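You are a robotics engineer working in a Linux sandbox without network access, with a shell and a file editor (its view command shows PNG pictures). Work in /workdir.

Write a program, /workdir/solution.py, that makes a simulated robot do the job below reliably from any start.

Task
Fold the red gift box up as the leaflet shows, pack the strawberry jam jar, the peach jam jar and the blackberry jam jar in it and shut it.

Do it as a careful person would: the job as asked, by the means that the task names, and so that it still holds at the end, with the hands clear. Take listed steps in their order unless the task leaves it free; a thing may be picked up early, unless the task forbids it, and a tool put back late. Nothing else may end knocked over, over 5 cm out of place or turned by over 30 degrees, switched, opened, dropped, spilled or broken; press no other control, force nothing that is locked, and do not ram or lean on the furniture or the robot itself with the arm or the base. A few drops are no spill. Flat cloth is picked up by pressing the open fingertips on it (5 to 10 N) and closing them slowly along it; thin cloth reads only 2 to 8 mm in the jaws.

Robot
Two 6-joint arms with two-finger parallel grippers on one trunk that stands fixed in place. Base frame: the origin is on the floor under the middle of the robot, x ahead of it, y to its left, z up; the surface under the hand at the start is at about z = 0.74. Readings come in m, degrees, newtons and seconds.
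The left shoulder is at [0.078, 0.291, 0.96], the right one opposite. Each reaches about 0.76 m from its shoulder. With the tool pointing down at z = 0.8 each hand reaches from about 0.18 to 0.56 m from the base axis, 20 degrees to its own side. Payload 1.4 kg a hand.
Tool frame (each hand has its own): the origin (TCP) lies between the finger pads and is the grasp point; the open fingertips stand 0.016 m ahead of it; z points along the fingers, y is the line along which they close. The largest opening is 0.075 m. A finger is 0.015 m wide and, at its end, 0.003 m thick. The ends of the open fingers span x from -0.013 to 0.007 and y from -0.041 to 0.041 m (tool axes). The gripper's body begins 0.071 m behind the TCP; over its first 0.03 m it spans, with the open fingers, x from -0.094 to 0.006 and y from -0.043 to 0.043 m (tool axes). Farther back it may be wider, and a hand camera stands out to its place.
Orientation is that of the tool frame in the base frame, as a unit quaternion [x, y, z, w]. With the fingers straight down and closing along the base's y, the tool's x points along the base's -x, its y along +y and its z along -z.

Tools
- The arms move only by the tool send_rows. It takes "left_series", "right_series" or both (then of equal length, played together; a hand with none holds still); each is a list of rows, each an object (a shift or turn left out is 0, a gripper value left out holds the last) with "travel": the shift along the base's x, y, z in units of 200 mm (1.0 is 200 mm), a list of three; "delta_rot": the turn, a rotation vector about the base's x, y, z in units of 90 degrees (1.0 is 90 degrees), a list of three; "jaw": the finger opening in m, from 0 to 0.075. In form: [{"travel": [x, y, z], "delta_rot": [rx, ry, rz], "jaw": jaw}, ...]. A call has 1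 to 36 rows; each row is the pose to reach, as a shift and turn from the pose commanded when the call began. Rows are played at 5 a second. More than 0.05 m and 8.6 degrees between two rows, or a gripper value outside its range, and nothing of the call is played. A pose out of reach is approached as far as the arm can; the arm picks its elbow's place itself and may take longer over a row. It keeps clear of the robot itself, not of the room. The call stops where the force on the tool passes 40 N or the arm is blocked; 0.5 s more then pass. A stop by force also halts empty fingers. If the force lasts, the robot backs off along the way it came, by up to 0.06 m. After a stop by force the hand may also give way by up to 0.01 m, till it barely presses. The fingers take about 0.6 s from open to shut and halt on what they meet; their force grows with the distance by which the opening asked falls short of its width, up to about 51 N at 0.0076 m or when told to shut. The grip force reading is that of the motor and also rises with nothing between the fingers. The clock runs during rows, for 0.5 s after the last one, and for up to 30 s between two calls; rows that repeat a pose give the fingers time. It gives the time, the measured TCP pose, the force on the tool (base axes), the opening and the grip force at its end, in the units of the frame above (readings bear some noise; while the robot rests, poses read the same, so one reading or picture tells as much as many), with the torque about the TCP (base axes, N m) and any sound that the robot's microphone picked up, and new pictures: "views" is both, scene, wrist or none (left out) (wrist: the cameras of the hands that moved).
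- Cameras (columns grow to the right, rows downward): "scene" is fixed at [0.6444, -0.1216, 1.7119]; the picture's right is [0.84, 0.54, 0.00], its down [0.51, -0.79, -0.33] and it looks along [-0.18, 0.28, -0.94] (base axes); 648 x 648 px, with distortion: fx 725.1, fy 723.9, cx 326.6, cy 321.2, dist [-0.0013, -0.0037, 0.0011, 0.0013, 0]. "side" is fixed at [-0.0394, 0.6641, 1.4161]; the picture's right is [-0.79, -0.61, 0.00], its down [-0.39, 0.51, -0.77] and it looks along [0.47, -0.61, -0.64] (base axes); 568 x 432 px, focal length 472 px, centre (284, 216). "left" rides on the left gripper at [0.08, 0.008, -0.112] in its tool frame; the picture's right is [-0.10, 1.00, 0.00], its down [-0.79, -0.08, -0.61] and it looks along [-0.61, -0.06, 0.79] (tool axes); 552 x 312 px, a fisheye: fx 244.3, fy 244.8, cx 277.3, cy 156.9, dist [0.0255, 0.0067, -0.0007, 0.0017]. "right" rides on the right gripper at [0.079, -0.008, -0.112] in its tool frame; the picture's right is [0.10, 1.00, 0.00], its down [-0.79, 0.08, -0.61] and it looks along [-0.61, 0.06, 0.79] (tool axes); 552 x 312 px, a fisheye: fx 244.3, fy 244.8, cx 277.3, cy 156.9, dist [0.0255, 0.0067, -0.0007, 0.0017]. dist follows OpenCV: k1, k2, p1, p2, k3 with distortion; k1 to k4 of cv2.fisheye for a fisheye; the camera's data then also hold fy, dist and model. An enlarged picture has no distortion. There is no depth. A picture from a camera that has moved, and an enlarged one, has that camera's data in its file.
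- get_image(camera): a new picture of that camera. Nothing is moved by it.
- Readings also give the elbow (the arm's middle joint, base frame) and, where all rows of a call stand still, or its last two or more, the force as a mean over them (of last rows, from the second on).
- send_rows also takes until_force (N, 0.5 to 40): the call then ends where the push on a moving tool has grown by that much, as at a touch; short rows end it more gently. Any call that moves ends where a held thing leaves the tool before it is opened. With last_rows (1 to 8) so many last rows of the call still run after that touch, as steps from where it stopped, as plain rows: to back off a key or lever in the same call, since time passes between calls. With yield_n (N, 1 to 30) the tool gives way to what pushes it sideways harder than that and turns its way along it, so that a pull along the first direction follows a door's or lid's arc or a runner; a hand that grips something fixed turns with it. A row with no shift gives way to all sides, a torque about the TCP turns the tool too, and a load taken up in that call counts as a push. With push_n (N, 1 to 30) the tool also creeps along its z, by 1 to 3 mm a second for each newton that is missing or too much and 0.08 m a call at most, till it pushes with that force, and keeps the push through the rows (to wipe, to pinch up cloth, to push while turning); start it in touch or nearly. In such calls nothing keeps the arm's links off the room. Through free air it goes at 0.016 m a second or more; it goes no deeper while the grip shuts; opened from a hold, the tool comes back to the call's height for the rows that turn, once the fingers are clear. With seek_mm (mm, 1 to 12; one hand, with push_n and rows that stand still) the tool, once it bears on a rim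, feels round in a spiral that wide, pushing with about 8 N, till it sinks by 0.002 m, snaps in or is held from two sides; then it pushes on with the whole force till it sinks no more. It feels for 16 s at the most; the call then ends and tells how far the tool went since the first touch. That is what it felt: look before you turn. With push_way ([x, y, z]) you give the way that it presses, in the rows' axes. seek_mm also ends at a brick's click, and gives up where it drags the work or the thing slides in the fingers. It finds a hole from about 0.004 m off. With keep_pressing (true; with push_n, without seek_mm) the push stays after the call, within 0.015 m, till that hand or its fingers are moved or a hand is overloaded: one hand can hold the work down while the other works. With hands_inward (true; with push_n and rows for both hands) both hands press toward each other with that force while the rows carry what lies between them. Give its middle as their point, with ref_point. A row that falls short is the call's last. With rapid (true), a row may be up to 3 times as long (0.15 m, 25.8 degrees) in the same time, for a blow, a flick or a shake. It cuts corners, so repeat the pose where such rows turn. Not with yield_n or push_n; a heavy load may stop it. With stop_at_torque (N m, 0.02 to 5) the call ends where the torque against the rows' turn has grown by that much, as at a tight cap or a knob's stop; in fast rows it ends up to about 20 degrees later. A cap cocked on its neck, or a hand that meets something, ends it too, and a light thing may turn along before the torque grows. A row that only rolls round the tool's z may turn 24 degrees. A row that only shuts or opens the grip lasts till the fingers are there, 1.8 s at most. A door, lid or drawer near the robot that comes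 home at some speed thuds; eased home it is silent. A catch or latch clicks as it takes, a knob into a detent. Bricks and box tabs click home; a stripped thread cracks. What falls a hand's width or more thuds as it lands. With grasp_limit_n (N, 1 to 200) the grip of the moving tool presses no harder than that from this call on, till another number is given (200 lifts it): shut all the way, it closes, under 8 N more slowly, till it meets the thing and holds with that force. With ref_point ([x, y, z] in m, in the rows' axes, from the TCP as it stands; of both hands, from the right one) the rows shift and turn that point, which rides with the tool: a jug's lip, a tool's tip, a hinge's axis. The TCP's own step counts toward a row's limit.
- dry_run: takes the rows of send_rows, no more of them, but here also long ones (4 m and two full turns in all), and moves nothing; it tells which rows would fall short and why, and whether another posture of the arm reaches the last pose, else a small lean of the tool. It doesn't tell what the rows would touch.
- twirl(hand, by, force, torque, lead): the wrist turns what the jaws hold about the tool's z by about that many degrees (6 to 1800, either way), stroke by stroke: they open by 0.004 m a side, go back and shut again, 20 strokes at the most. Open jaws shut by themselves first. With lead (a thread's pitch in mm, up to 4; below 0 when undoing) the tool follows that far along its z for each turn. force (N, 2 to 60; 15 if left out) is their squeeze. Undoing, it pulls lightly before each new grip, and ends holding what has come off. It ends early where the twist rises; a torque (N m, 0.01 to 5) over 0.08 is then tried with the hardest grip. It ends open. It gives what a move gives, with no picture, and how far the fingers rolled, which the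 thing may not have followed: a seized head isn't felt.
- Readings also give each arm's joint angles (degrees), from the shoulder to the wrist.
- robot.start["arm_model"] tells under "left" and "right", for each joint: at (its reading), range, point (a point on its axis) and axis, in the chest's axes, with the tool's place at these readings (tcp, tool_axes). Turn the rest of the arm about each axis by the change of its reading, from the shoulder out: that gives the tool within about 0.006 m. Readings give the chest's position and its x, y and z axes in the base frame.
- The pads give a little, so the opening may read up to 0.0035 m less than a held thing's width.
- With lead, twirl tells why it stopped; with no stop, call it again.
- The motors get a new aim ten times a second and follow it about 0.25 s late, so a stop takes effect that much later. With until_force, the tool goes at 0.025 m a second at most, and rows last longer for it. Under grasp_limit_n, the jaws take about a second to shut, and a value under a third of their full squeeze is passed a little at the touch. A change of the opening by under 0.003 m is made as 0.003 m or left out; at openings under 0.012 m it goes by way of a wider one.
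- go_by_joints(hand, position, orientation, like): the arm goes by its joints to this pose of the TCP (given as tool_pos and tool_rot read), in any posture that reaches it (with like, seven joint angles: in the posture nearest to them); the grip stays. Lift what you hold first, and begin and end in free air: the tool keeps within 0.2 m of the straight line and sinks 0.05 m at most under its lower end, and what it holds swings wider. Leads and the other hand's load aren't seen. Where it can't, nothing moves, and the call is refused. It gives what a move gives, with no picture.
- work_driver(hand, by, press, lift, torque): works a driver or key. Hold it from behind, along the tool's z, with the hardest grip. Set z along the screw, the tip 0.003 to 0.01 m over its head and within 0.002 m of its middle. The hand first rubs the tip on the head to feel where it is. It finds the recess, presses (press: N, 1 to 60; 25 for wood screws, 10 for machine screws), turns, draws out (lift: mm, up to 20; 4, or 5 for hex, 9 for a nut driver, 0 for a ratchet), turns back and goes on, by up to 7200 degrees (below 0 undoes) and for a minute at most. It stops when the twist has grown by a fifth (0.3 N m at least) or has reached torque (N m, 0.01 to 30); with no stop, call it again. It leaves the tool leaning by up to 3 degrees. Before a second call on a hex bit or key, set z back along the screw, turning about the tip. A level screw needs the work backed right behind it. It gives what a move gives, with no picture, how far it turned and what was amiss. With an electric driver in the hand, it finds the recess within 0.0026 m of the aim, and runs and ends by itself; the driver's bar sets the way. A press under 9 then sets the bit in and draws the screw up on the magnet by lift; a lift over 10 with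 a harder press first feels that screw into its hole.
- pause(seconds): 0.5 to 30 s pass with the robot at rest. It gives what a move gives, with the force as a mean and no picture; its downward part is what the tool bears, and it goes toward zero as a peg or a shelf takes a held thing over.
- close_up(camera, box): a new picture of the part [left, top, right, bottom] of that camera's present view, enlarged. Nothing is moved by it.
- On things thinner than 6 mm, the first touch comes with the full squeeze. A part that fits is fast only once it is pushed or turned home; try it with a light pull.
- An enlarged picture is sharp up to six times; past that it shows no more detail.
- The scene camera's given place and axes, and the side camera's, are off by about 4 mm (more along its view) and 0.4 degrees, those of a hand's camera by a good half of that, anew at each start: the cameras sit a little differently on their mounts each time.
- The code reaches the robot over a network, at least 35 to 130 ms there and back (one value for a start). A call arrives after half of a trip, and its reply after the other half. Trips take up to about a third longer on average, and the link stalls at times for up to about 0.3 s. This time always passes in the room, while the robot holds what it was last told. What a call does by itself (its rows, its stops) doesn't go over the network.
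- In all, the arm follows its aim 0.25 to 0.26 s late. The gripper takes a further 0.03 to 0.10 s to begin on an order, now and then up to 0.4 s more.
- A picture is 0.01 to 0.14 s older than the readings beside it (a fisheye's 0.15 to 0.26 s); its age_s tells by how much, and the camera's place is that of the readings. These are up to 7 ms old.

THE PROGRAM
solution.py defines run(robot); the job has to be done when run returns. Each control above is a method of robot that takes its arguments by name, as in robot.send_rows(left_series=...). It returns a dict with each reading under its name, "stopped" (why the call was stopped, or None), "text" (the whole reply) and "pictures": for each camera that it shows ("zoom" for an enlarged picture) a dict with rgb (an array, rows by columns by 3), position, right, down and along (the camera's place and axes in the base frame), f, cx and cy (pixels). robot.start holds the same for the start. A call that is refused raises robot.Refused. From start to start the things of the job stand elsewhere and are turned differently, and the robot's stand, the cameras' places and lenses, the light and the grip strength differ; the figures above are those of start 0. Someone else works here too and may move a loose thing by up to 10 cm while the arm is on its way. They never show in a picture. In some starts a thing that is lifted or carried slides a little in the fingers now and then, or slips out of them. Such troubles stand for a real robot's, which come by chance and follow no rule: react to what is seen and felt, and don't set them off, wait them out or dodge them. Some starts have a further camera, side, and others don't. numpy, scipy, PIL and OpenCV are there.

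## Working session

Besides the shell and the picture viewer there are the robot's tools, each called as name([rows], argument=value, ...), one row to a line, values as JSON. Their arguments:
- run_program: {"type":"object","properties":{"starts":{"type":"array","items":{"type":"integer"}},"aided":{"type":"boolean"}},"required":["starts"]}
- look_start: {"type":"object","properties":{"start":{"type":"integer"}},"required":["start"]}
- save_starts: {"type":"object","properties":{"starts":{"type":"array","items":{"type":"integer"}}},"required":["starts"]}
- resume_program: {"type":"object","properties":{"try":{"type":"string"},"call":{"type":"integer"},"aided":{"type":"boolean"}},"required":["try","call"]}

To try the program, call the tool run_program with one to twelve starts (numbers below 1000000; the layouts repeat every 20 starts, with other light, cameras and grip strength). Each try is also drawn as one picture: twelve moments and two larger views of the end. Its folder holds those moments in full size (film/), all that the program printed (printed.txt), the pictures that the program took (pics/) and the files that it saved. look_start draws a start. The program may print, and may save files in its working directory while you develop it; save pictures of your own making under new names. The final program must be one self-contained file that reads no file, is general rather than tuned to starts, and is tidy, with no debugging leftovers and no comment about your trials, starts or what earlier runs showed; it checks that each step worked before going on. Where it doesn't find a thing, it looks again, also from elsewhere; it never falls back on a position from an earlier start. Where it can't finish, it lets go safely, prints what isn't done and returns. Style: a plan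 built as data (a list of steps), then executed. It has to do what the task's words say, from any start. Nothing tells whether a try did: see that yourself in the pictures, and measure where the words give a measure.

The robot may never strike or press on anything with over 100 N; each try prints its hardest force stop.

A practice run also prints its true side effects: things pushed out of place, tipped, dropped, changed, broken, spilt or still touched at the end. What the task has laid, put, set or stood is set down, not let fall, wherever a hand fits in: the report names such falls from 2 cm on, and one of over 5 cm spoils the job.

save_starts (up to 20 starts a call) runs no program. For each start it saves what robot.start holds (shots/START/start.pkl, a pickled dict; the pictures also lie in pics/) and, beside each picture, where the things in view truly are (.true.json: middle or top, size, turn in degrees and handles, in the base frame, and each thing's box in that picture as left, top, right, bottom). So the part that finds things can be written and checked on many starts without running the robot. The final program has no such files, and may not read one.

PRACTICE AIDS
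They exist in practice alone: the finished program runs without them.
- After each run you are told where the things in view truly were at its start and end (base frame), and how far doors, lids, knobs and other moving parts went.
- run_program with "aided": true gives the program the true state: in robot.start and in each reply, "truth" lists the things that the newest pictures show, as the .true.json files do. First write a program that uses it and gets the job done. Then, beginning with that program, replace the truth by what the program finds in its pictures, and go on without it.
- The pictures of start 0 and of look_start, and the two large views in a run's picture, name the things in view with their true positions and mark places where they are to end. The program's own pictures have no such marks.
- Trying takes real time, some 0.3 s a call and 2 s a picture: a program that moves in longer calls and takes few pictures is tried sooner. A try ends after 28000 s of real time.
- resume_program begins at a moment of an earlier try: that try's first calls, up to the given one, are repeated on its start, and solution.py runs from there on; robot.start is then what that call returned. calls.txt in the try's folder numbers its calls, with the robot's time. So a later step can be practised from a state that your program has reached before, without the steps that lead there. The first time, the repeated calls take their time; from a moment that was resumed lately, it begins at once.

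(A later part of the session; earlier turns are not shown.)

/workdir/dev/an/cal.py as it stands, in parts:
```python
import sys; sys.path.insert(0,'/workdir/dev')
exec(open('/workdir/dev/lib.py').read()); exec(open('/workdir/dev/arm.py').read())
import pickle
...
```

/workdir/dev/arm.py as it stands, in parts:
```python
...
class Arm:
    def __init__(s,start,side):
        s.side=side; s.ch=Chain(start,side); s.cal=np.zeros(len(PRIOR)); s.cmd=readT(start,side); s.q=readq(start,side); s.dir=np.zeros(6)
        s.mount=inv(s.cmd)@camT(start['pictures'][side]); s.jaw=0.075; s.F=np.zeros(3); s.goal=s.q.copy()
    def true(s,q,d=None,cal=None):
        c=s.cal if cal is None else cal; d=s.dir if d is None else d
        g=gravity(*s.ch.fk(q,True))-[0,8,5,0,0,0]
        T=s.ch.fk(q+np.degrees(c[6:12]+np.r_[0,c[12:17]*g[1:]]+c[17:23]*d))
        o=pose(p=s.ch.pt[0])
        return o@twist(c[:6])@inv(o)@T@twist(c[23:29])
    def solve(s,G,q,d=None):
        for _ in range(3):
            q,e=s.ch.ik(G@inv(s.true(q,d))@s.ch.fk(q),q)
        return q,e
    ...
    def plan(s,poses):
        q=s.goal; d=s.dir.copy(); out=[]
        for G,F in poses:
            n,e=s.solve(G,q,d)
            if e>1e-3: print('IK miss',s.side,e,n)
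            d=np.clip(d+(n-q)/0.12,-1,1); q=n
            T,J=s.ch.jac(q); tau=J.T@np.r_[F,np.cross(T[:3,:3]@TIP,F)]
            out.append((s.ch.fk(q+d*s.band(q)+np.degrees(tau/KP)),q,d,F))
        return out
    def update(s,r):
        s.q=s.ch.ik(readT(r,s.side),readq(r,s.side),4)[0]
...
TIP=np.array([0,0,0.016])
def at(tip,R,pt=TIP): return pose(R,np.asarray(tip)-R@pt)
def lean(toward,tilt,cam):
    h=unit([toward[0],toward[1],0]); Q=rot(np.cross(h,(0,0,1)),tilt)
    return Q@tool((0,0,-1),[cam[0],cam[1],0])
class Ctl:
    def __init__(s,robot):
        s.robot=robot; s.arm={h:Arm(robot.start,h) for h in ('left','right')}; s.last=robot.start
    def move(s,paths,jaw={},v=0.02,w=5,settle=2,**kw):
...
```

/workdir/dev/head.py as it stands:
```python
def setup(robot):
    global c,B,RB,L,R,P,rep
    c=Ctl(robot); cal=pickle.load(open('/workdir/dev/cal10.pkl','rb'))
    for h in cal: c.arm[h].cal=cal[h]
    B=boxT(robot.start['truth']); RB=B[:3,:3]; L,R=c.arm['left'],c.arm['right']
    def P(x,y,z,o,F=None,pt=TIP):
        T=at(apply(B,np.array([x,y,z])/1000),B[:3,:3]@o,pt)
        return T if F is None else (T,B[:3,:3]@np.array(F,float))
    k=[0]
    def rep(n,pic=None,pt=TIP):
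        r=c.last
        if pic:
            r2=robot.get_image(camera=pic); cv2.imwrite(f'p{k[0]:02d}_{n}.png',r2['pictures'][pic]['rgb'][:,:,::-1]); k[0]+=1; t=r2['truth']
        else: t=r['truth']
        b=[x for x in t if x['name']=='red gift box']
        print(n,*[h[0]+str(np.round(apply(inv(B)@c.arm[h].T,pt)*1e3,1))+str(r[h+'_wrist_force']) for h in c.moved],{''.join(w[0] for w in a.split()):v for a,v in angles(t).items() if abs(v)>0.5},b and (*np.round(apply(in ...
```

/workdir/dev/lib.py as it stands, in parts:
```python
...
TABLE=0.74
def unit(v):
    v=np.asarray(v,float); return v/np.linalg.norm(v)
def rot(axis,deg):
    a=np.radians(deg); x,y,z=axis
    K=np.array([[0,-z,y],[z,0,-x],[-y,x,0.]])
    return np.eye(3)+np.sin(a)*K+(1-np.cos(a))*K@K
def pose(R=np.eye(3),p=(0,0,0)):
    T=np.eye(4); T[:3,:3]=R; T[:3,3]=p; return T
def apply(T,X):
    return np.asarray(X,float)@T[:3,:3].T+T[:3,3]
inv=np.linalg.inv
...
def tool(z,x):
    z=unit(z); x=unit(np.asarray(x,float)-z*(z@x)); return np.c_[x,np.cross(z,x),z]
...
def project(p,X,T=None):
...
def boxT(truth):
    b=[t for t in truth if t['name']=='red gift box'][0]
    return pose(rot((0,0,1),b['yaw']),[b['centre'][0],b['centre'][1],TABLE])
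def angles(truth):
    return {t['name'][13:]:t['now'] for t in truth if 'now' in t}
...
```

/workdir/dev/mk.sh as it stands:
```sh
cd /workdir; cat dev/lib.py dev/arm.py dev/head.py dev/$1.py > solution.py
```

run_program(starts=[10], aided=true)

```text
start 10: the program ran to its end; ended at 44 s after 16 calls; force stops 0; side effects: none; picture: runs/018_start10/film.png
truly, at the start (base frame, m): red gift box middle [0.349, 0.135, 0.741], turned -94.0 degrees; strawberry jam jar middle [0.284, -0.252, 0.761], turned -77.0 degrees; red gift box inside top [0.353, 0.135, 0.743], turned -94.0 degrees; peach jam jar middle [0.357, -0.235, 0.761], turned -77.0 degrees; blackberry jam jar middle [0.43, -0.218, 0.761], turned -77.0 degrees; tasting jar tray middle [0.357, -0.235, 0.746], turned -77.0 degrees; red gift box front wall middle [0.274, 0.14, 0.741], turned to 0.0 degrees (shut 90.0, open 0.0); red gift box right front ear middle [0.268, 0.033, 0.741], turned to -0.0 degrees (shut 90.0, open 0.0); red gift box right outer wall middle [0.341, 0.015, 0.741], turned to -0.0 degrees (shut 90.0, open 0.0); red gift box right inner wall middle [0.336, -0.049, 0.741], turned to -0.0 degrees (shut 90.0, open 0.0); red gift box back wall middle [0.425, 0.13, 0.741], turned to -0.0 degrees (shut 90.0, open 0.0); red gift box right wall top middle [0.338, -0.017, 0.741], turned to -0.0 degrees (shut 90.0, open 0.0); red gift box right back ear middle [0.415, 0.022, 0.741], turned to 0.0 degrees (shut 90.0, open 0.0); red gift box left front ear middle [0.283, 0.247, 0.741], turned to -0.0 degrees (shut 90.0, open 0.0); red gift box left outer wall middle [0.358, 0.255, 0.741], turned to -0.0 degrees (shut 90.0, open 0.0); red gift box left back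 ear middle [0.43, 0.237, 0.741], turned to 0.0 degrees (shut 90.0, open 0.0)
truly, at the end (base frame, m): red gift box middle [0.372, 0.125, 0.742], turned -93.0 degrees; strawberry jam jar middle [0.284, -0.252, 0.761], turned -77.0 degrees; red gift box inside top [0.376, 0.125, 0.743], turned -93.0 degrees; peach jam jar middle [0.357, -0.235, 0.761], turned -77.0 degrees; blackberry jam jar middle [0.43, -0.218, 0.761], turned -77.0 degrees; red gift box back wall middle [0.448, 0.121, 0.742], turned to -0.0 degrees (shut 90.0, open 0.0); red gift box front wall middle [0.298, 0.129, 0.749], turned to 15.5 degrees (shut 90.0, open 0.0); red gift box left outer wall middle [0.379, 0.245, 0.742], turned to 0.3 degrees (shut 90.0, open 0.0); red gift box left back ear middle [0.452, 0.228, 0.742], turned to 0.0 degrees (shut 90.0, open 0.0); red gift box right back ear middle [0.44, 0.013, 0.742], turned to 0.2 degrees (shut 90.0, open 0.0); red gift box right outer wall middle [0.366, 0.005, 0.742], turned to 0.2 degrees (shut 90.0, open 0.0); red gift box left front ear middle [0.305, 0.236, 0.749], turned to 0.0 degrees (shut 90.0, open 0.0); red gift box lid middle [0.522, 0.117, 0.742], turned to -0.0 degrees (shut 90.0, open 0.0); red gift box left wall top middle [0.381, 0.277, 0.742], turned to -0.0 degrees (shut 90.0, open 0.0); red gift box right front ear middle [0.294, 0.022, 0.749], turned to 0.0 degrees (shut 90.0, open 0.0); red gift box left lid wing middle [0.527, 0.217, 0.742], turned to 0.0 degrees (shut 90.0, open 0.0)
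truly, parts that move: red gift box front wall turns from 90 (shut) to 0 (open) degrees: 0 at the start, 0 to 34.9 on the way, 15.5 at the end; red gift box right front ear turns from 90 (shut) to 0 (open) degrees: -0 at the start, -0 to -0 on the way, 0 at the end; red gift box right outer wall turns from 90 (shut) to 0 (open) degrees: -0 at the start, -0 to 0.9 on the way, 0.2 at the end; red gift box right inner wall turns from 90 (shut) to 0 (open) degrees: -0 at the start, -0 to -0 on the way, -0 at the end; red gift box back wall turns from 90 (shut) to 0 (open) degrees: -0 at the start, -0 to -0 on the way, -0 at the end; red gift box right wall top turns from 90 (shut) to 0 (open) degrees: -0 at the start, -0.1 to -0 on the way, -0.1 at the end; red gift box right back ear turns from 90 (shut) to 0 (open) degrees: 0 at the start, 0 to 0.2 on the way, 0.2 at the end; red gift box left front ear turns from 90 (shut) to 0 (open) degrees: -0 at the start, -0 to -0 on the way, 0 at the end
gap 0.0597 7.0 q [ 29.  46.  98.  65.  76. -65.] [-0.01, -0.62, 0.03]
a40 l[-23.1 -38.1  -2.8][-4.5, 0.8, 15.1] {'fw': 16.6} (1.0, 2.0, 2.0, -94.0, 0)
   f1 [-23.1624 -45.2973   3.0314] f2 [-23.519  -83.6195  34.3608] gap 0.0495 0.0 q [ 28.  56.  85.  79.  73. -70.] [0.0, -0.23, -0.04]
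IK miss left 0.01603319682865896 [ 26.2348  63.2967  74.2332  88.      71.8007 -72.6753]
IK miss left 0.03322155129800853 [ 25.9721  65.5642  70.897   88.      71.4855 -73.4198]
IK miss left 0.03322111953909137 [ 25.9721  65.5642  70.897   88.      71.4855 -73.4198]
IK miss left 0.03322111509653155 [ 25.9721  65.5642  70.8971  88.      71.4856 -73.4198]
a50 l[-19.9 -22.2 -21.8][-3.7, 0.3, 12.0] {'fw': 16.4} (2.0, 0.0, 2.0, -94.0, 0)
   f1 [-20.8965 -46.242    2.2156] f2 [-20.8965 -46.242    2.2156] gap 0.0 38.5 q [ 26.  67.  71.  88.  72. -74.] [0.13, 0.1, 0.04]
pic l[-19.9 -22.2 -21.8][-3.7, 0.3, 12.0] {'fw': 16.4} (2.0, 0.0, 2.0, -94.0, 0)
IK miss left 0.016613687842632754 [ 25.9721  65.5623  70.8984  88.      71.4856 -73.4198]
IK miss left 0.03322188449541437 [ 25.9721  65.5636  70.8971  88.      71.4856 -73.4198]
IK miss left 0.033221413573235464 [ 25.9721  65.564   70.897   88.      71.4857 -73.4198]
IK miss left 0.03322122672489557 [ 25.9721  65.5642  70.897   88.      71.4857 -73.4198]
IK miss left 0.03322116335865031 [ 25.9722  65.5642  70.897   88.      71.4857 -73.4198]
IK miss left 0.033221149612072155 [ 25.9722  65.5642  70.8971  88.      71.4858 -73.4198]
IK miss left 0.033221158626639734 [ 25.9724  65.5642  70.8971  88.      71.4858 -73.4198]
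open l[-12.2 -22.8 -13.6][-7.0, 2.3, 16.6] {'fw': 15.5, 'low': 0.8, 'row': 0.9} (3.0, 2.0, 2.0, -94.0, 0)
   f1 [-12.2535 -20.9058 -15.4239] f2 [-11.932  -72.957   36.1849] gap 0.0733 0.0 q [ 26.  65.  71.  88.  70. -71.] [-0.57, -1.01, -0.07]
IK miss left 0.02491843025372405 [ 25.6965  64.735   68.7452  88.      71.6842 -73.5876]
IK miss left 0.05315192962030884 [ 25.4211  64.162   65.6298  88.      72.0839 -73.7373]
IK miss left 0.0863083582606688 [ 25.1453  64.1482  61.1469  88.      72.3514 -73.8673]
IK miss left 0.12983721382135535 [ 24.8634  65.0304  53.8661  88.      72.6068 -73.9709]
IK miss left 0.12886028242207065 [ 24.8641  65.0031  54.1691  88.      72.6053 -73.9721]
IK miss left 0.12879518532627218 [ 24.8656  64.9771  54.249   88.      72.6034 -73.9724]
off l[ 6.5 61.6 12.3][-0.8, -0.6, 0.7] {'fw': 15.5} (8.0, 24.0, 2.0, -93.0, 0)
wait l[ 3.6 32.3 29.3][-0.8, -0.6, 0.7] {'fw': 15.5} (8.0, 24.0, 2.0, -93.0, 0)
```

```bash
cd /workdir; grep -v IK runs/018*/printed.txt | head -18
```

```text
above l[-26.6 -39.6  11.9][0.3, 0.3, 2.6] {} (-0.0, -0.0, 1.0, -94.0, 0)
   f1 [-26.5361 -42.601   11.8061] f2 [ -25.8229 -110.5714    9.9287] gap 0.068 0.0 q [ 39.  23. 133.  26.  89. -52.] [0.03, 0.02, -0.02]
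press l[-26.1 -39.2   2.2][-0.4, -0.5, 19.1] {} (-0.0, -0.0, 1.0, -94.0, 0)
   f1 [-26.09   -42.3614   2.1351] f2 [ -25.3772 -110.0237   -0.0065] gap 0.0677 0.0 q [ 39.  25. 133.  24.  89. -52.] [-0.05, -0.68, -0.05]
squeeze l[-25.6 -37.8   2.3][-2.7, 1.2, 19.3] {} (-0.0, -0.0, 1.0, -94.0, 0)
   f1 [-25.567  -43.7568   2.0523] f2 [ -24.9087 -105.7001   -0.5156] gap 0.062 9.8 q [ 39.  25. 133.  23.  90. -52.] [-0.15, -0.48, -0.04]
a3 l[-25.  -40.7   2. ][-6.1, 1.0, 15.0] {'fw': 5.2} (-0.0, -0.0, 1.0, -94.0, 0)
   f1 [-24.9739 -43.8818   2.119 ] f2 [ -24.6129 -105.5276    4.6809] gap 0.0617 9.1 q [ 37.  27. 128.  30.  87. -54.] [-0.03, -0.69, 0.05]
a8 l[-24.6 -40.4   2.2][-6.5, 0.3, 16.4] {'fw': 10.6} (-0.0, -0.0, 1.0, -94.0, 0)
   f1 [-24.6201 -43.5246   2.5899] f2 [ -24.2301 -104.738    10.3138] gap 0.0617 7.8 q [ 35.  29. 123.  36.  85. -56.] [-0.02, -0.76, 0.07]
a15 l[-24.6 -39.7   1.9][-6.3, -0.3, 16.0] {'fw': 18.2} (-0.0, -0.0, 1.0, -94.0, 0)
   f1 [-24.5355 -43.0742   2.7094] f2 [ -24.2337 -102.3345   17.5865] gap 0.0611 6.5 q [ 33.  34. 116.  45.  82. -59.] [-0.03, -0.78, 0.06]
a22 l[-24.3 -39.    1.7][-6.3, 0.4, 15.8] {'fw': 26.3} (-0.0, -0.0, 1.0, -94.0, 0)
   f1 [-24.2494 -42.3922   3.06  ] f2 [-23.9209 -98.91    25.1986] gap 0.0607 7.8 q [ 31.  39. 108.  55.  79. -62.] [-0.1, -0.67, 0.12]
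a30 l[-24.1 -38.4   1. ][-5.6, 0.7, 16.0] {'fw': 34.9} (-0.0, -0.0, 1.0, -94.0, 0)
   f1 [-24.0388 -42.0515   3.0833] f2 [-23.7277 -94.0629  32.3886] gap 0.0597 7.0 q [ 29.  46.  98.  65.  76. -65.] [-0.01, -0.62, 0.03]
a40 l[-23.1 -38.1  -2.8][-4.5, 0.8, 15.1] {'fw': 16.6} (1.0, 2.0, 2.0, -94.0, 0)
   f1 [-23.1624 -45.2973   3.0314] f2 [-23.519  -83.6195  34.3608] gap 0.0495 0.0 q [ 28.  56.  85.  79.  73. -70.] [0.0, -0.23, -0.04]
```

```bash
cd /workdir; cat > dev/e7.py <<'E'
def run(robot):
    setup(robot); out=[]
    p=robot.start['pictures']['scene']; print(p['position'])
    c.move({'left':[pose(tool((0,0,-1),(-1,0,0)),(0.3,0.5,0.95))]},v=0.04)
    X=np.array([0.62,-0.12,0.98])
    for roll,jaw in ((0,0.075),(0,0),(90,0),(90,0.075)):
        v=unit(np.array(p['position'])-X+[0.1,0,0]); z=unit(np.array([1,0.2,0])-v*(v@[1,0.2,0]))
        G=pose(rot(z,roll)@tool(z,-v),X)
        c.move({'right':[G]},jaw={'right':jaw},v=0.04,w=7,settle=5)
        u=project(p,apply(R.T,[0,0,-0.09]))[0]; h=140
        zz=robot.close_up(camera='scene',box=[int(u[0]-h),int(u[1]-h),int(u[0]+h),int(u[1]+h)])['pictures']['zoom']
        u=project(p,apply(R.T,[0,0,-0.02]))[0]; h=55
        z2=robot.close_up(camera='scene',box=[int(u[0]-h),int(u[1]-h),int(u[0]+h),int(u[1]+h)])['pictures']['zoom']
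        out.append((roll,jaw,R.T,zz,z2))
    pickle.dump(out,open('hand.pkl','wb')); print(R.ch.pt,R.ch.ax,R.ch.T0)
E
sh dev/mk.sh e7
```

```text
(no output)
```

run_program(starts=[10], aided=true)

```text
start 10: the program ran to its end; ended at 18 s after 13 calls; force stops 0; side effects: none; picture: runs/019_start10/film.png
truly, at the start (base frame, m): red gift box middle [0.349, 0.135, 0.741], turned -94.0 degrees; strawberry jam jar middle [0.284, -0.252, 0.761], turned -77.0 degrees; red gift box inside top [0.353, 0.135, 0.743], turned -94.0 degrees; peach jam jar middle [0.357, -0.235, 0.761], turned -77.0 degrees; blackberry jam jar middle [0.43, -0.218, 0.761], turned -77.0 degrees; tasting jar tray middle [0.357, -0.235, 0.746], turned -77.0 degrees; red gift box front wall middle [0.274, 0.14, 0.741], turned to 0.0 degrees (shut 90.0, open 0.0); red gift box right front ear middle [0.268, 0.033, 0.741], turned to -0.0 degrees (shut 90.0, open 0.0); red gift box right outer wall middle [0.341, 0.015, 0.741], turned to -0.0 degrees (shut 90.0, open 0.0); red gift box right inner wall middle [0.336, -0.049, 0.741], turned to -0.0 degrees (shut 90.0, open 0.0); red gift box back wall middle [0.425, 0.13, 0.741], turned to -0.0 degrees (shut 90.0, open 0.0); red gift box right wall top middle [0.338, -0.017, 0.741], turned to -0.0 degrees (shut 90.0, open 0.0); red gift box right back ear middle [0.415, 0.022, 0.741], turned to 0.0 degrees (shut 90.0, open 0.0); red gift box left front ear middle [0.283, 0.247, 0.741], turned to -0.0 degrees (shut 90.0, open 0.0); red gift box left outer wall middle [0.358, 0.255, 0.741], turned to -0.0 degrees (shut 90.0, open 0.0); red gift box left back ear middle [0.43, 0.237, 0.741], turned to 0.0 degrees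 (shut 90.0, open 0.0)
truly, at the end (base frame, m): red gift box middle [0.349, 0.135, 0.741], turned -94.0 degrees; strawberry jam jar middle [0.284, -0.252, 0.761], turned -77.0 degrees; red gift box inside top [0.353, 0.135, 0.743], turned -94.0 degrees; peach jam jar middle [0.357, -0.235, 0.761], turned -77.0 degrees; blackberry jam jar middle [0.43, -0.218, 0.761], turned -77.0 degrees; red gift box left inner wall middle [0.362, 0.318, 0.741], turned to -0.0 degrees (shut 90.0, open 0.0); red gift box right lid wing middle [0.491, 0.024, 0.741], turned to 0.0 degrees (shut 90.0, open 0.0); red gift box left wall top middle [0.36, 0.287, 0.741], turned to -0.0 degrees (shut 90.0, open 0.0); gift box leaflet middle [0.709, 0.144, 0.873], turned -83.0 degrees; red gift box left outer wall middle [0.358, 0.255, 0.741], turned to -0.0 degrees (shut 90.0, open 0.0); red gift box left front ear middle [0.283, 0.247, 0.741], turned to -0.0 degrees (shut 90.0, open 0.0); red gift box tuck flap middle [0.568, 0.119, 0.741], turned to -0.0 degrees (shut 90.0, open 0.0); red gift box right back ear middle [0.415, 0.022, 0.741], turned to 0.0 degrees (shut 90.0, open 0.0); red gift box lid middle [0.498, 0.124, 0.741], turned to -0.0 degrees (shut 90.0, open 0.0); red gift box left back ear middle [0.43, 0.237, 0.741], turned to 0.0 degrees (shut 90.0, open 0.0); tasting jar tray middle [0.357, -0.235, 0.746], turned -77.0 degrees
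truly, parts that move: red gift box front wall turns from 90 (shut) to 0 (open) degrees: 0 at the start, 0 to 0 on the way, 0 at the end; red gift box right front ear turns from 90 (shut) to 0 (open) degrees: -0 at the start, -0 to -0 on the way, -0 at the end; red gift box right outer wall turns from 90 (shut) to 0 (open) degrees: -0 at the start, -0 to -0 on the way, -0 at the end; red gift box right inner wall turns from 90 (shut) to 0 (open) degrees: -0 at the start, -0 to -0 on the way, -0 at the end; red gift box back wall turns from 90 (shut) to 0 (open) degrees: -0 at the start, -0 to -0 on the way, -0 at the end; red gift box right wall top turns from 90 (shut) to 0 (open) degrees: -0 at the start, -0 to -0 on the way, -0 at the end; red gift box right back ear turns from 90 (shut) to 0 (open) degrees: 0 at the start, 0 to 0 on the way, 0 at the end; red gift box left front ear turns from 90 (shut) to 0 (open) degrees: -0 at the start, -0 to -0 on the way, -0 at the end
[0.363  0.2636 1.7826]
[[ 0.0598 -0.3001  0.9191]
 [ 0.0789 -0.2943  0.96  ]
 [ 0.1423 -0.2753  1.2156]
 [ 0.3827 -0.2028  1.1922]
 [ 0.4209 -0.1912  1.1184]
 [ 0.3831 -0.2022  1.0829]] [[ 0.      0.      1.    ]
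 [-0.2887  0.9574  0.    ]
 [-0.2887  0.9574  0.    ]
 [-0.2887  0.9574  0.    ]
 [-0.9574 -0.2887 -0.0051]
 [ 0.0013  0.0133 -0.9999]] [[-1.     -0.0023  0.0013  0.3393]
 [-0.0022  0.9999  0.0133 -0.2005]
 [-0.0014  0.0133 -0.9999  0.9519]
 [ 0.      0.      0.      1.    ]]
```

```bash
cd /workdir; cat > /tmp/h.py <<'E'
exec(open('/workdir/dev/lib.py').read())
out=pickle.load(open('/workdir/runs/019_start10/hand.pkl','rb')); ims=[];ims2=[]
for roll,jaw,T,zz,z2 in out:
    for p,lst,sc,zr,ar,gs in ((zz,ims,2,(-0.26,0.04),(-0.13,0.13),20),(z2,ims2,5,(-0.095,0.025),(-0.07,0.06) if roll else (-0.065,0.065),10)):
        Z,A=np.meshgrid(np.arange(zr[0],zr[1],0.001/sc),np.arange(ar[0],ar[1],0.001/sc))
        X=np.c_[A.ravel()*(roll!=0),A.ravel()*(roll==0),Z.ravel()]
        u=project(p,apply(T,X)).reshape(*Z.shape,2).astype('f4')
        im=cv2.remap(p['rgb'][:,:,::-1].copy(),u[...,0],u[...,1],cv2.INTER_LINEAR); im=(255*(im/255)**0.6).astype('u1')
        for z in range(-260,41,gs):
            for a in range(-140,141,gs):
                q=(int((z-zr[0]*1e3)*sc),int((a-ar[0]*1e3)*sc)); cv2.circle(im,q,3 if a==0==z else 1,(0,0,255) if a==0 or z==0 else (0,255,0),-1)
                if a==0 and z%(2*gs)==0: cv2.putText(im,str(z),(q[0],12),0,0.4,(255,0,0))
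                if z==0 and a%(2*gs)==0: cv2.putText(im,str(a),(im.shape[1]-32,q[1]),0,0.4,(255,0,0))
        lst.append(im)
for n,l in (('a',ims),('b',ims2)):
    h=min(i.shape[0] for i in l); w=min(i.shape[1] for i in l); l=[i[:h,:w] for i in l]
    cv2.imwrite(f'/tmp/h{n}.png',np.vstack([np.hstack(l[:2]),np.hstack(l[2:])]))
E
python3 /tmp/h.py
```

```text
(no output)
```

View /tmp/ha.png

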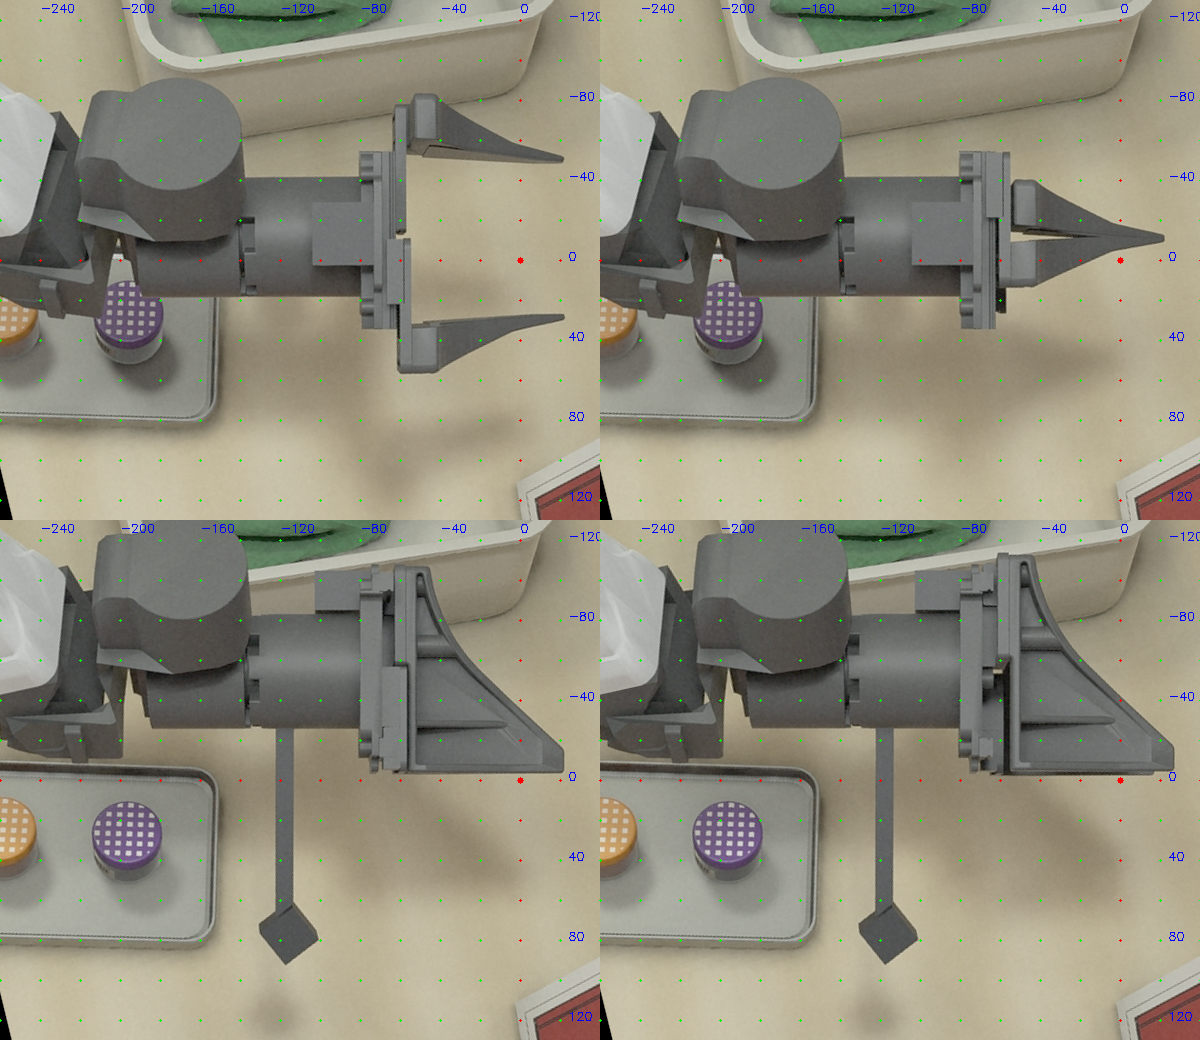

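View /tmp/hb.png

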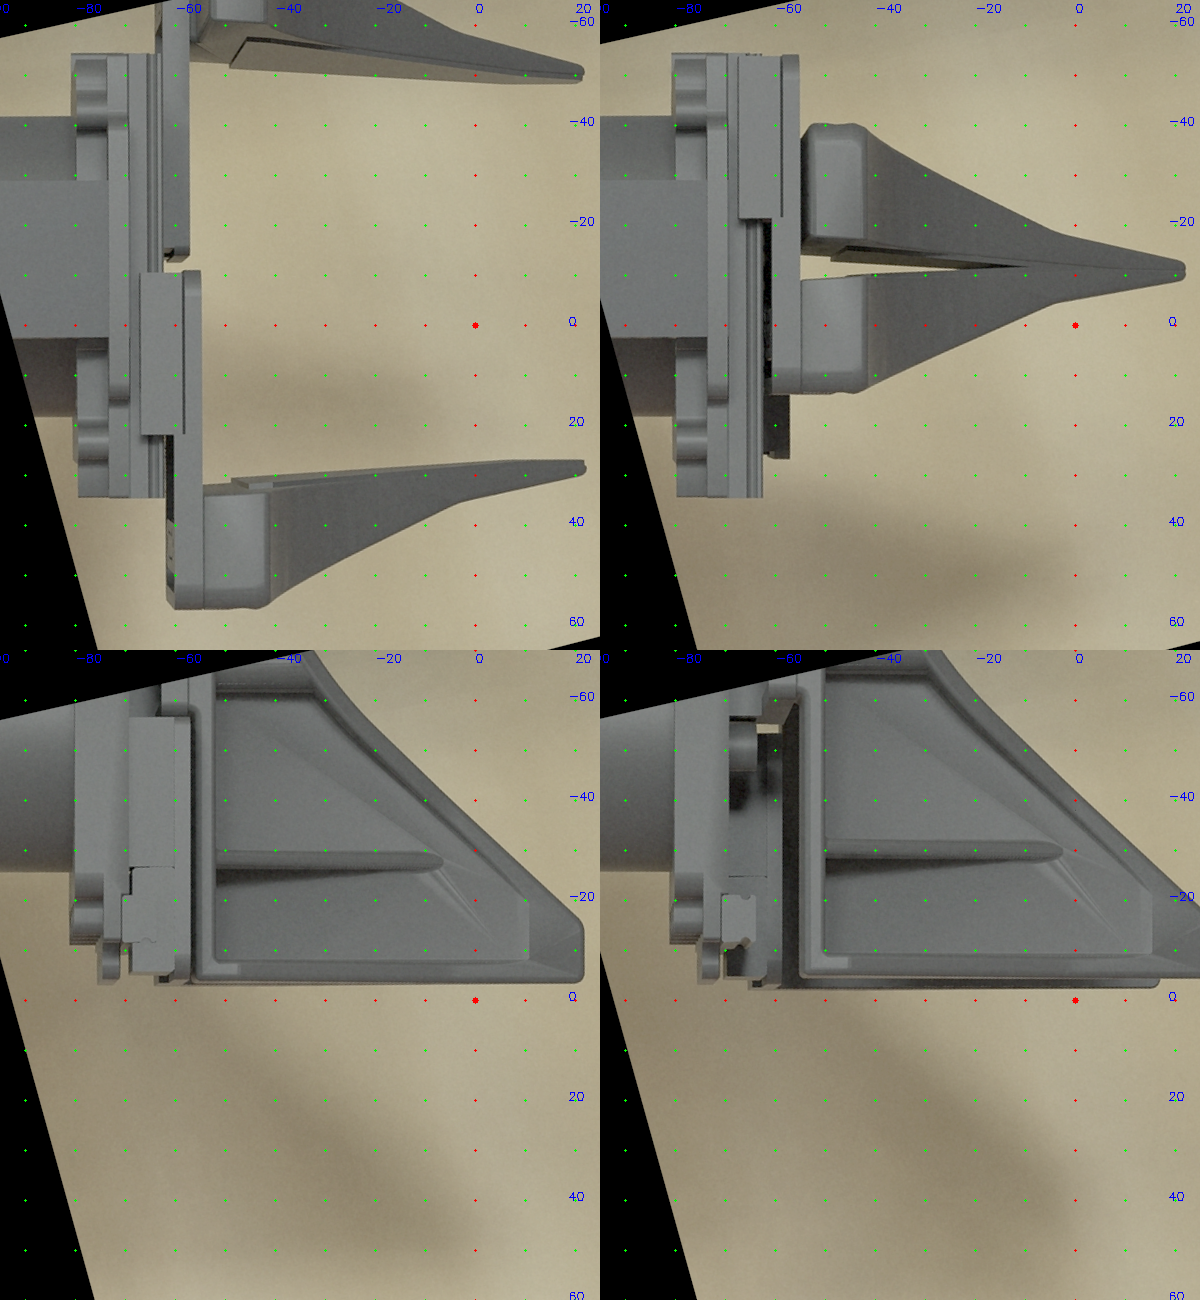

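```bash
cd /workdir
ls pics runs/00[1-3]*/pics runs/00[1-3]*/ | head -60; ls /tmp/*.png | head -50
```

```text
pics:

runs/002_start16/:
a_scene.pkl
a_scene.png
blank.pkl
blank.png
calls.txt
film
film.png
leaf.pkl
leaf.png
leaf0.pkl
leaf0.png
leaf1.pkl
leaf1.png
leaf2.pkl
leaf2.png
leaf3.pkl
leaf3.png
pics
printed.txt
solution.py

runs/002_start16/pics:
000_left.json
000_left.png
000_right.json
000_right.png
000_scene.json
000_scene.png
000_side.json
000_side.png
001_left.json
001_left.png
001_scene.json
001_scene.png
002_zoom.json
002_zoom.png
003_zoom.json
003_zoom.png
004_zoom.json
004_zoom.png
005_zoom.json
005_zoom.png
006_zoom.json
006_zoom.png
007_zoom.json
007_zoom.png

runs/003_start16/:
b0.pkl
b0.png
b1.pkl
b1.png
b2.pkl
b2.png
b3.pkl
b3.png
b4.pkl
/tmp/a.png
/tmp/b.png
/tmp/f0.png
/tmp/f1.png
/tmp/f2.png
/tmp/f3.png
/tmp/f4.png
/tmp/f5.png
/tmp/f6.png
/tmp/f7.png
/tmp/f8.png
/tmp/ha.png
/tmp/hb.png
/tmp/m0.png
/tmp/m10.png
```

View /workdir/runs/002_start16/leaf.png

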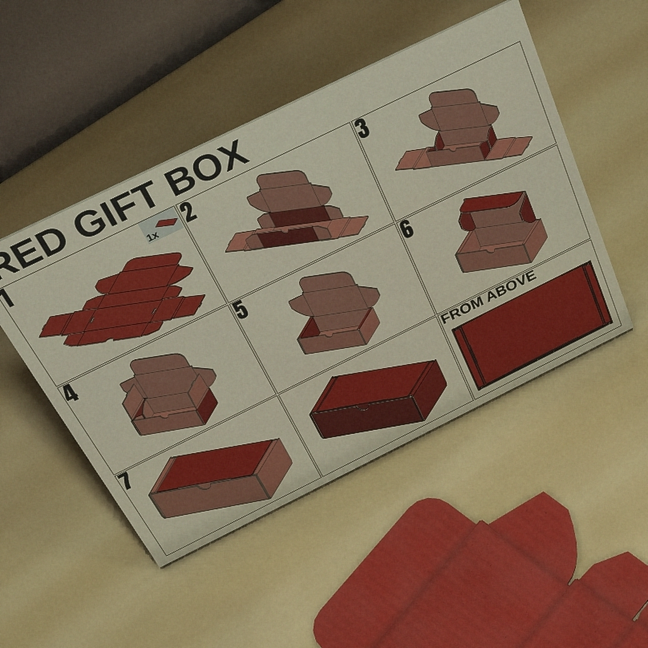

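```bash
cd /workdir; python3 - <<'E'
import json,glob,numpy as np
for s in range(20):
    T={}
    for f in glob.glob(f'shots/{s}/pics/*.true.json'):
        d=json.load(open(f)); d=d if isinstance(d,list) else d.get('things',d)
        for t in d: T[t['name']]=t
    b=T['red gift box']; a=np.radians(b['yaw']); R=np.array([[np.cos(a),-np.sin(a)],[np.sin(a),np.cos(a)]])
    out=f"{s:2d} box {b['centre'][0]:.2f} {b['centre'][1]:.2f} {b['yaw']:4.0f}"
    for n in ('tasting jar tray','gift box leaflet'):
        if n in T: t=T[n]; l=R.T@(np.array(t['centre'][:2])-b['centre'][:2]); out+=f" | {t['centre'][0]:.2f} {t['centre'][1]:.2f} {t['yaw']:4.0f} in box {l[0]:.2f} {l[1]:.2f} {t['yaw']-b['yaw']:4.0f}"
    print(out)
print([ (k,v.get('size')) for k,v in T.items() if 'red' not in k])
E
```

```text
 0 box 0.41 0.13  -24 | 0.42 -0.14  -77 in box 0.12 -0.25  -53
 1 box 0.37 0.31  -71
 2 box 0.44 0.17  -67
 3 box 0.40 0.25  -96 | 0.41 -0.21  -90 in box 0.46 0.05    6
 4 box 0.37 0.30 -106
 5 box 0.37 0.13  -64 | 0.37 -0.14  -98 in box 0.25 -0.12  -34
 6 box 0.41 0.18  -36 | 0.47 -0.09  -83 in box 0.21 -0.19  -47
 7 box 0.31 0.17 -142 | 0.39 -0.26  -91 in box 0.20 0.39   51
 8 box 0.33 0.25  -86
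 9 box 0.36 0.08  -97 | 0.37 -0.25  -89 in box 0.32 0.05    8
10 box 0.35 0.14  -94 | 0.36 -0.23  -77 in box 0.37 0.03   17
11 box 0.28 0.16  -94 | 0.31 -0.24  -99 in box 0.39 0.05   -5
12 box 0.32 0.14  -98 | 0.37 -0.24  -97 in box 0.38 0.10    1
13 box 0.40 0.35  -70
14 box 0.41 0.24 -102 | 0.41 -0.13  -96 in box 0.36 0.08    6
15 box 0.32 0.22  -97 | 0.36 -0.12 -100 in box 0.33 0.09   -3
16 box 0.47 0.19  -76
17 box 0.29 0.10 -108 | 0.30 -0.21  -96 in box 0.29 0.11   12
18 box 0.41 0.24  -96 | 0.42 -0.09 -101 in box 0.33 0.04   -5
19 box 0.42 0.23 -115 | 0.43 -0.15  -82 in box 0.34 0.18   33
[('strawberry jam jar', [0.042, 0.042, 0.035]), ('peach jam jar', [0.042, 0.042, 0.035]), ('blackberry jam jar', [0.042, 0.042, 0.035]), ('tasting jar tray', [0.12, 0.26, 0.013])]
```

```bash
cd /workdir; cat > dev/box.py <<'E'
def both(half): return half+[(-x,y) for x,y in half[::-1] if x]
def ends(half): return half+[(x,-y) for x,y in half[::-1]]
EAR=[(87.4,49.8),(125.4,49.8),(129.4,53.9),(129.4,86.5),(104.6,101.1),(87.4,102.2)]
# name: parent, a point of the crease, its axis, outline in the flat blank (mm)
PANELS={'base':(None,(0,0),(1,0),both([(90.7,-46.6),(90.7,46.6)])),
 'front':('base',(0,-46.6),(-1,0),both([(0,-93.4),(5.4,-95),(9.3,-99),(11,-104.2),(87.5,-104.2),(87.5,-46.6)])),
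 'back':('base',(0,46.6),(1,0),both([(87.5,46.6),(87.5,104.4)])),
 'lid':('back',(0,104.4),(1,0),both([(80,104.4),(80,194.6)])),
 'tuck':('lid',(0,194.6),(1,0),both([(74.6,194.6),(74.6,223),(73,231.8),(68.3,238.8),(61.3,243.6),(52.4,245.2)]))}
for e,s in (('L',-1),('R',1)):
    for n,parent,x,outline in (('ear_f','front',87.4,[(x,-y) for x,y in EAR]),('ear_b','back',87.4,EAR),
        ('wing','lid',79.4,[(79.4,107.2),(87,108.6),(95.5,112.2),(103.5,117.8),(112,125.5),(120,134.5),(127.9,145.2),(127.9,170.2),(79.4,187.3)]),
        ('outer','base',90.7,ends([(90.7,46.8),(96,47.8),(149.2,47.8)])),('top','outer'+e,149.2,ends([(149.2,43.7),(155.7,43.7)])),
        ('inner','top'+e,155.7,ends([(155.7,43.7),(211,40.7),(211,10),(214,8.2)]))):
        PANELS[n+e]=(parent,(s*x,0),(0,-s),[(s*a,b) for a,b in outline])
def frames(ang,B=np.eye(4)):
    F={}
    for n,(parent,p,ax,_) in PANELS.items():
        R=rot((*ax,0),ang.get(n,0)); p=np.array([*p,1])/1000
        F[n]=F.get(parent,B)@pose(R,p-R@p)
    return F
def polygon(n): return np.array([(*p,1) for p in PANELS[n][3]])/1000
TN={'front wall':'front','back wall':'back','lid':'lid','tuck flap':'tuck'}
for e,w in (('L','left'),('R','right')):
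    TN.update({f'{w} front ear':'ear_f'+e,f'{w} back ear':'ear_b'+e,f'{w} lid wing':'wing'+e,f'{w} outer wall':'outer'+e,f'{w} wall top':'top'+e,f'{w} inner wall':'inner'+e})
def line(*pts,step=6):
    return np.vstack([np.linspace(a,b,int(np.linalg.norm(np.subtract(b,a))/step)+2) for a,b in zip(pts,pts[1:])])
def hand_points(gap):
    g=gap*500; P=[]
    for s in (-1,1):
        for prof in ([(16,0),(-15,0),(-32,2),(-50,4),(-68,4)],[(16,2.5),(-10,7),(-32,18),(-50,27),(-68,27)]):
            back=[-6,-38 if prof[1][0]==-15 else -32,-55,-94,-94]
            for t in np.linspace(0,1,7):
                P.append(line(*[(6+t*(b-6),s*(g+w),z) for (z,w),b in zip(prof,back)]))
    for z in (-64,-86): P.append(line((6,44,z),(6,-44,z),(-94,-44,z),(-94,44,z),(6,44,z)))
    for a in np.arange(0,6.28,0.5): P.append(line((-44+29*np.cos(a),29*np.sin(a),-86),(-44+29*np.cos(a),29*np.sin(a),-200),step=12))
    P.append(line((-15,0,-123),(75,0,-123)))
    P.append(np.array([(85+x,y,-121+z) for x,z in ((15,0),(-15,0),(0,15),(0,-15)) for y in (-19,0,19)]))
    return np.vstack(P)/1000
def clearance(X,ang,B,skip=()):
    out={'table':(X[:,2]-TABLE).min()}
    for n,T in frames(ang,B).items():
        if n in skip: continue
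        Y=apply(inv(T),X); poly=polygon(n)[:,:2]; a=poly; d=np.roll(poly,-1,0)-a; v=Y[:,None,:2]-a
        t=np.clip((v*d).sum(2)/(d*d).sum(1),0,1); e=np.linalg.norm(v-t[...,None]*d,axis=2).min(1)
        inside=(((v[...,1]>0)!=(v[...,1]>d[:,1]))&(v[...,0]<d[:,0]*v[...,1]/np.where(d[:,1]==0,1e-9,d[:,1]))).sum(1)%2==1
        out[n]=np.hypot(np.where(inside,0,e),Y[:,2]-0.001).min()-0.001
    return out
E
cat > dev/head.py <<'E'
class S: pass
def setup(robot):
    global c,L,R,rb
    rb=robot; c=Ctl(robot,pickle.load(open('/workdir/shots/10/start.pkl','rb'))); cal=pickle.load(open('/workdir/dev/cal10.pkl','rb'))
    for h in cal: c.arm[h].cal=cal[h]
    L,R=c.arm['left'],c.arm['right']; S.ang={}; S.k=0; S.B=None
    if robot.start['clock']>0:
        st=pickle.load(open('/workdir/dev/state/%.1f.pkl'%robot.start['clock'],'rb'))
        for h in c.arm: c.arm[h].__dict__.update(st[h])
        S.ang=st['ang']; S.B=st['B']
    else: see(robot.start['truth']); S.B=S.now
def mark(n=''):
    r=rb.pause(seconds=0.5); c.last=r
    for a in c.arm.values(): a.update(r)
    st={h:{k:v for k,v in a.__dict__.items() if k!='ch'} for h,a in c.arm.items()}; st.update(ang=S.ang,B=S.B)
    pickle.dump(st,open('/workdir/dev/state/%.1f.pkl'%r['clock'],'wb')); print('MARK',n,'clock',r['clock'])
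def see(t):
    S.ang.update({TN[k]:v for k,v in angles(t).items()})
    b=[x for x in t if x['name']=='red gift box']
    if b: S.now=boxT(t); S.z=(round((b[0]['centre'][2]-TABLE)*1e3),b[0]['tilt'])
def P(x,y,z,o,F=None,pt=TIP):
    T=at(apply(S.B,np.array([x,y,z])/1000),S.B[:3,:3]@o,pt)
    return T if F is None else (T,S.B[:3,:3]@np.array(F,float))
def rep(n,pic=None,pt=TIP,sync=False):
    r=c.last; old=dict(S.ang)
    for cam in (pic or '').split():
        r2=rb.get_image(camera=cam); cv2.imwrite(f'p{S.k:02d}_{n}_{cam}.png',r2['pictures'][cam]['rgb'][:,:,::-1]); see(r2['truth'])
    if not pic: see(r['truth'])
    S.k+=1; D=inv(S.B)@S.now; i=lambda v:','.join('%.0f'%x for x in v)
    print(n,*[f"{h[0]}({i(apply(inv(S.now)@c.arm[h].T,pt if h==c.moved[0] else TIP)*1e3)}) F({i(S.B[:3,:3].T@r[h+'_wrist_force'])}) g{r[h+'_finger_gap']*1e3:.1f}" for h in c.moved],*[f'{k}={v:.1f}' for k,v in S.ang.items() if abs(v-old.get(k,0))>0.4],'box',i([*D[:2,3]*1e3,np.degrees(np.arctan2(D[1,0],D[0,0])),*S.z]),r.get('sound') or r.get('heard') or '')
    if sync: S.B=S.now
def check(h,G,gap,ang=None,skip=()):
    a=c.arm[h]; G=G[0] if isinstance(G,tuple) else G; q,e=a.solve(G,a.goal)
    d=clearance(apply(G,hand_points(gap)),S.ang if ang is None else ang,S.B,skip)
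    print('  check',h,q.round(),'MISS' if e>1e-3 else '',{k:round(v*1e3) for k,v in d.items() if v<0.012},'xmin %.2f'%apply(G,hand_points(gap))[:,0].min())
E
python3 - <<'E'
s=open('/workdir/dev/arm.py').read()
s=s.replace("def __init__(s,robot):\n        s.robot=robot; s.arm={h:Arm(robot.start,h)","def __init__(s,robot,start):\n        s.moved=[]; s.robot=robot; s.arm={h:Arm(start,h)")
s=s.replace("if e>1e-3: print('IK miss',s.side,e,n)","if e>1e-3: print('IK miss',s.side,e,n); raise SystemError('ik')")
open('/workdir/dev/arm.py','w').write(s)
E
mkdir -p dev/state
cat > dev/mk.sh <<'E'
cd /workdir; cat dev/lib.py dev/box.py dev/arm.py dev/head.py dev/prim.py dev/$1.py > solution.py
E
cat > dev/prim.py <<'E'
def fpt(o,d,gap,out=0):
    """tool point at the tip of the finger that lies toward box direction d"""
    return np.array([0,np.sign(o[:,1]@[d[0],d[1],0])*(gap/2+out),0.016])
def Q(h,xy,out,cam,gap,roll,squeeze=10,press=14,first=True):
    """finger 1's pad at xy; finger 2 toward out"""
    a=c.arm[h]; o=lambda ln:lean(out,ln,cam); inn=-np.array(out); pt=fpt(o(0),inn,gap); Fz=(0,0,-press)
    l0=-np.degrees(0.002/gap)
    c.move({h:[P(*xy,12,o(l0),pt=pt)]},jaw={h:gap},v=0.02)
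    c.move({h:[P(*xy,2,o(l0),pt=pt),P(*xy,2,o(l0),Fz,pt)]},v=0.003); rep('press',pt=pt)
    c.move({h:[P(*xy,2,o(l0),Fz,pt)]},jaw={h:0},settle=6,grasp_limit_n=squeeze)
    pt=fpt(o(0),inn,c.last[h+'_finger_gap']); rep('squeeze',pt=pt); xy=apply(inv(S.B)@a.T,pt)[:2]*1e3
    for r in roll:
        c.move({h:[P(*xy,2+2.5*np.sin(np.radians(r)),o(r),Fz,pt)]},w=4); rep(f'roll{r}',pt=pt)
    return o,pt,xy
E
cat > /tmp/t.py <<'E'
import sys
for f in ('lib','box','arm','head','prim'): exec(open(f'/workdir/dev/{f}.py').read())
class Rb: start=pickle.load(open('/workdir/shots/10/start.pkl','rb'))
Rb.start['truth']=[dict(name='red gift box',centre=[0.349,0.135,0.741],yaw=-94,tilt=0)]
setup(Rb)
exec(open(sys.argv[1]).read())
E
cat > /tmp/c.py <<'E'
for h,x in (('left',-101),('right',101)):
  for r in (0,20,40,50,60):
    o=lean((0,1),r,(-np.sign(x),0)); G=P(x,38,2+2.5*np.sin(np.radians(r)),o,pt=fpt(o,(0,-1),0.065)); check(h,G,0.065,{'back':r*1.1}); c.arm[h].goal=c.arm[h].solve(G,c.arm[h].goal)[0]
E
python3 /tmp/t.py /tmp/c.py
```

```text
  check left [  3.  40. 105.  37.  89.  92.]  {'table': 2, 'base': 3, 'back': 7, 'ear_bL': 1, 'wingL': 5, 'outerL': 0} xmin 0.37
  check left [  3.  27. 130.   5.  88.  92.]  {'table': 2, 'base': 3, 'back': 7, 'ear_bL': 3, 'wingL': 4, 'outerL': 0} xmin 0.33
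  check left [  3.  25. 151. -34.  88.  91.]  {'table': 2, 'base': 3, 'back': 8, 'ear_bL': 5, 'wingL': 3, 'outerL': 0} xmin 0.26
  check left [  3.  32. 159. -59.  88.  92.]  {'table': 2, 'base': 3, 'back': 8, 'ear_bL': 7, 'wingL': 2, 'outerL': 0} xmin 0.23
  check left [  3.  47. 163. -88.  88.  92.] MISS {'table': 2, 'base': 3, 'back': 9, 'ear_bL': 8, 'wingL': 1, 'outerL': 0, 'topL': 10, 'innerL': 11} xmin 0.21
  check right [ 40.  52.  81.  46.  90. 118.] MISS {'table': 2, 'base': 3, 'back': 7, 'ear_bR': 1, 'wingR': 5, 'outerR': 0} xmin 0.35
  check right [ 46.  40. 103.  22. 106. 118.] MISS {'table': 2, 'base': 3, 'back': 7, 'ear_bR': 3, 'wingR': 4, 'outerR': 0} xmin 0.31
  check right [ 53.  36. 118.  -1. 123. 118.] MISS {'table': 2, 'base': 3, 'back': 8, 'ear_bR': 5, 'wingR': 3, 'outerR': 0} xmin 0.24
  check right [ 57.  37. 124. -14. 132. 118.] MISS {'table': 2, 'base': 3, 'back': 8, 'ear_bR': 7, 'wingR': 2, 'outerR': 0} xmin 0.21
  check right [ 60.  41. 128. -28. 141. 118.] MISS {'table': 2, 'base': 3, 'back': 9, 'ear_bR': 8, 'wingR': 1, 'outerR': 0, 'topR': 10, 'innerR': 11} xmin 0.19
```

```bash
cd /workdir; cat > dev/e8.py <<'E'
def run(robot):
    setup(robot)
    o=lean((0,1),0,(1,0))
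    c.move({'left':[P(-101,70,80,o)]},jaw={'left':0.065},v=0.03)
    o,pt,xy=Q('left',(-101,41),(0,1),(1,0),0.065,(30,45,54))
    rep('pic','left',pt=pt)
    c.move({'left':[P(*xy,4,o(54),(0,0,-5),pt)]},jaw={'left':0.066},settle=4); rep('open',pt=pt)
    c.move({'left':[P(xy[0]-10,xy[1]-15,8,o(54),pt=pt),P(xy[0]-50,xy[1]-15,8,o(54),pt=pt)]},v=0.01); rep('off','scene',pt=pt)
    mark()
E
sh dev/mk.sh e8
```

```text
(no output)
```

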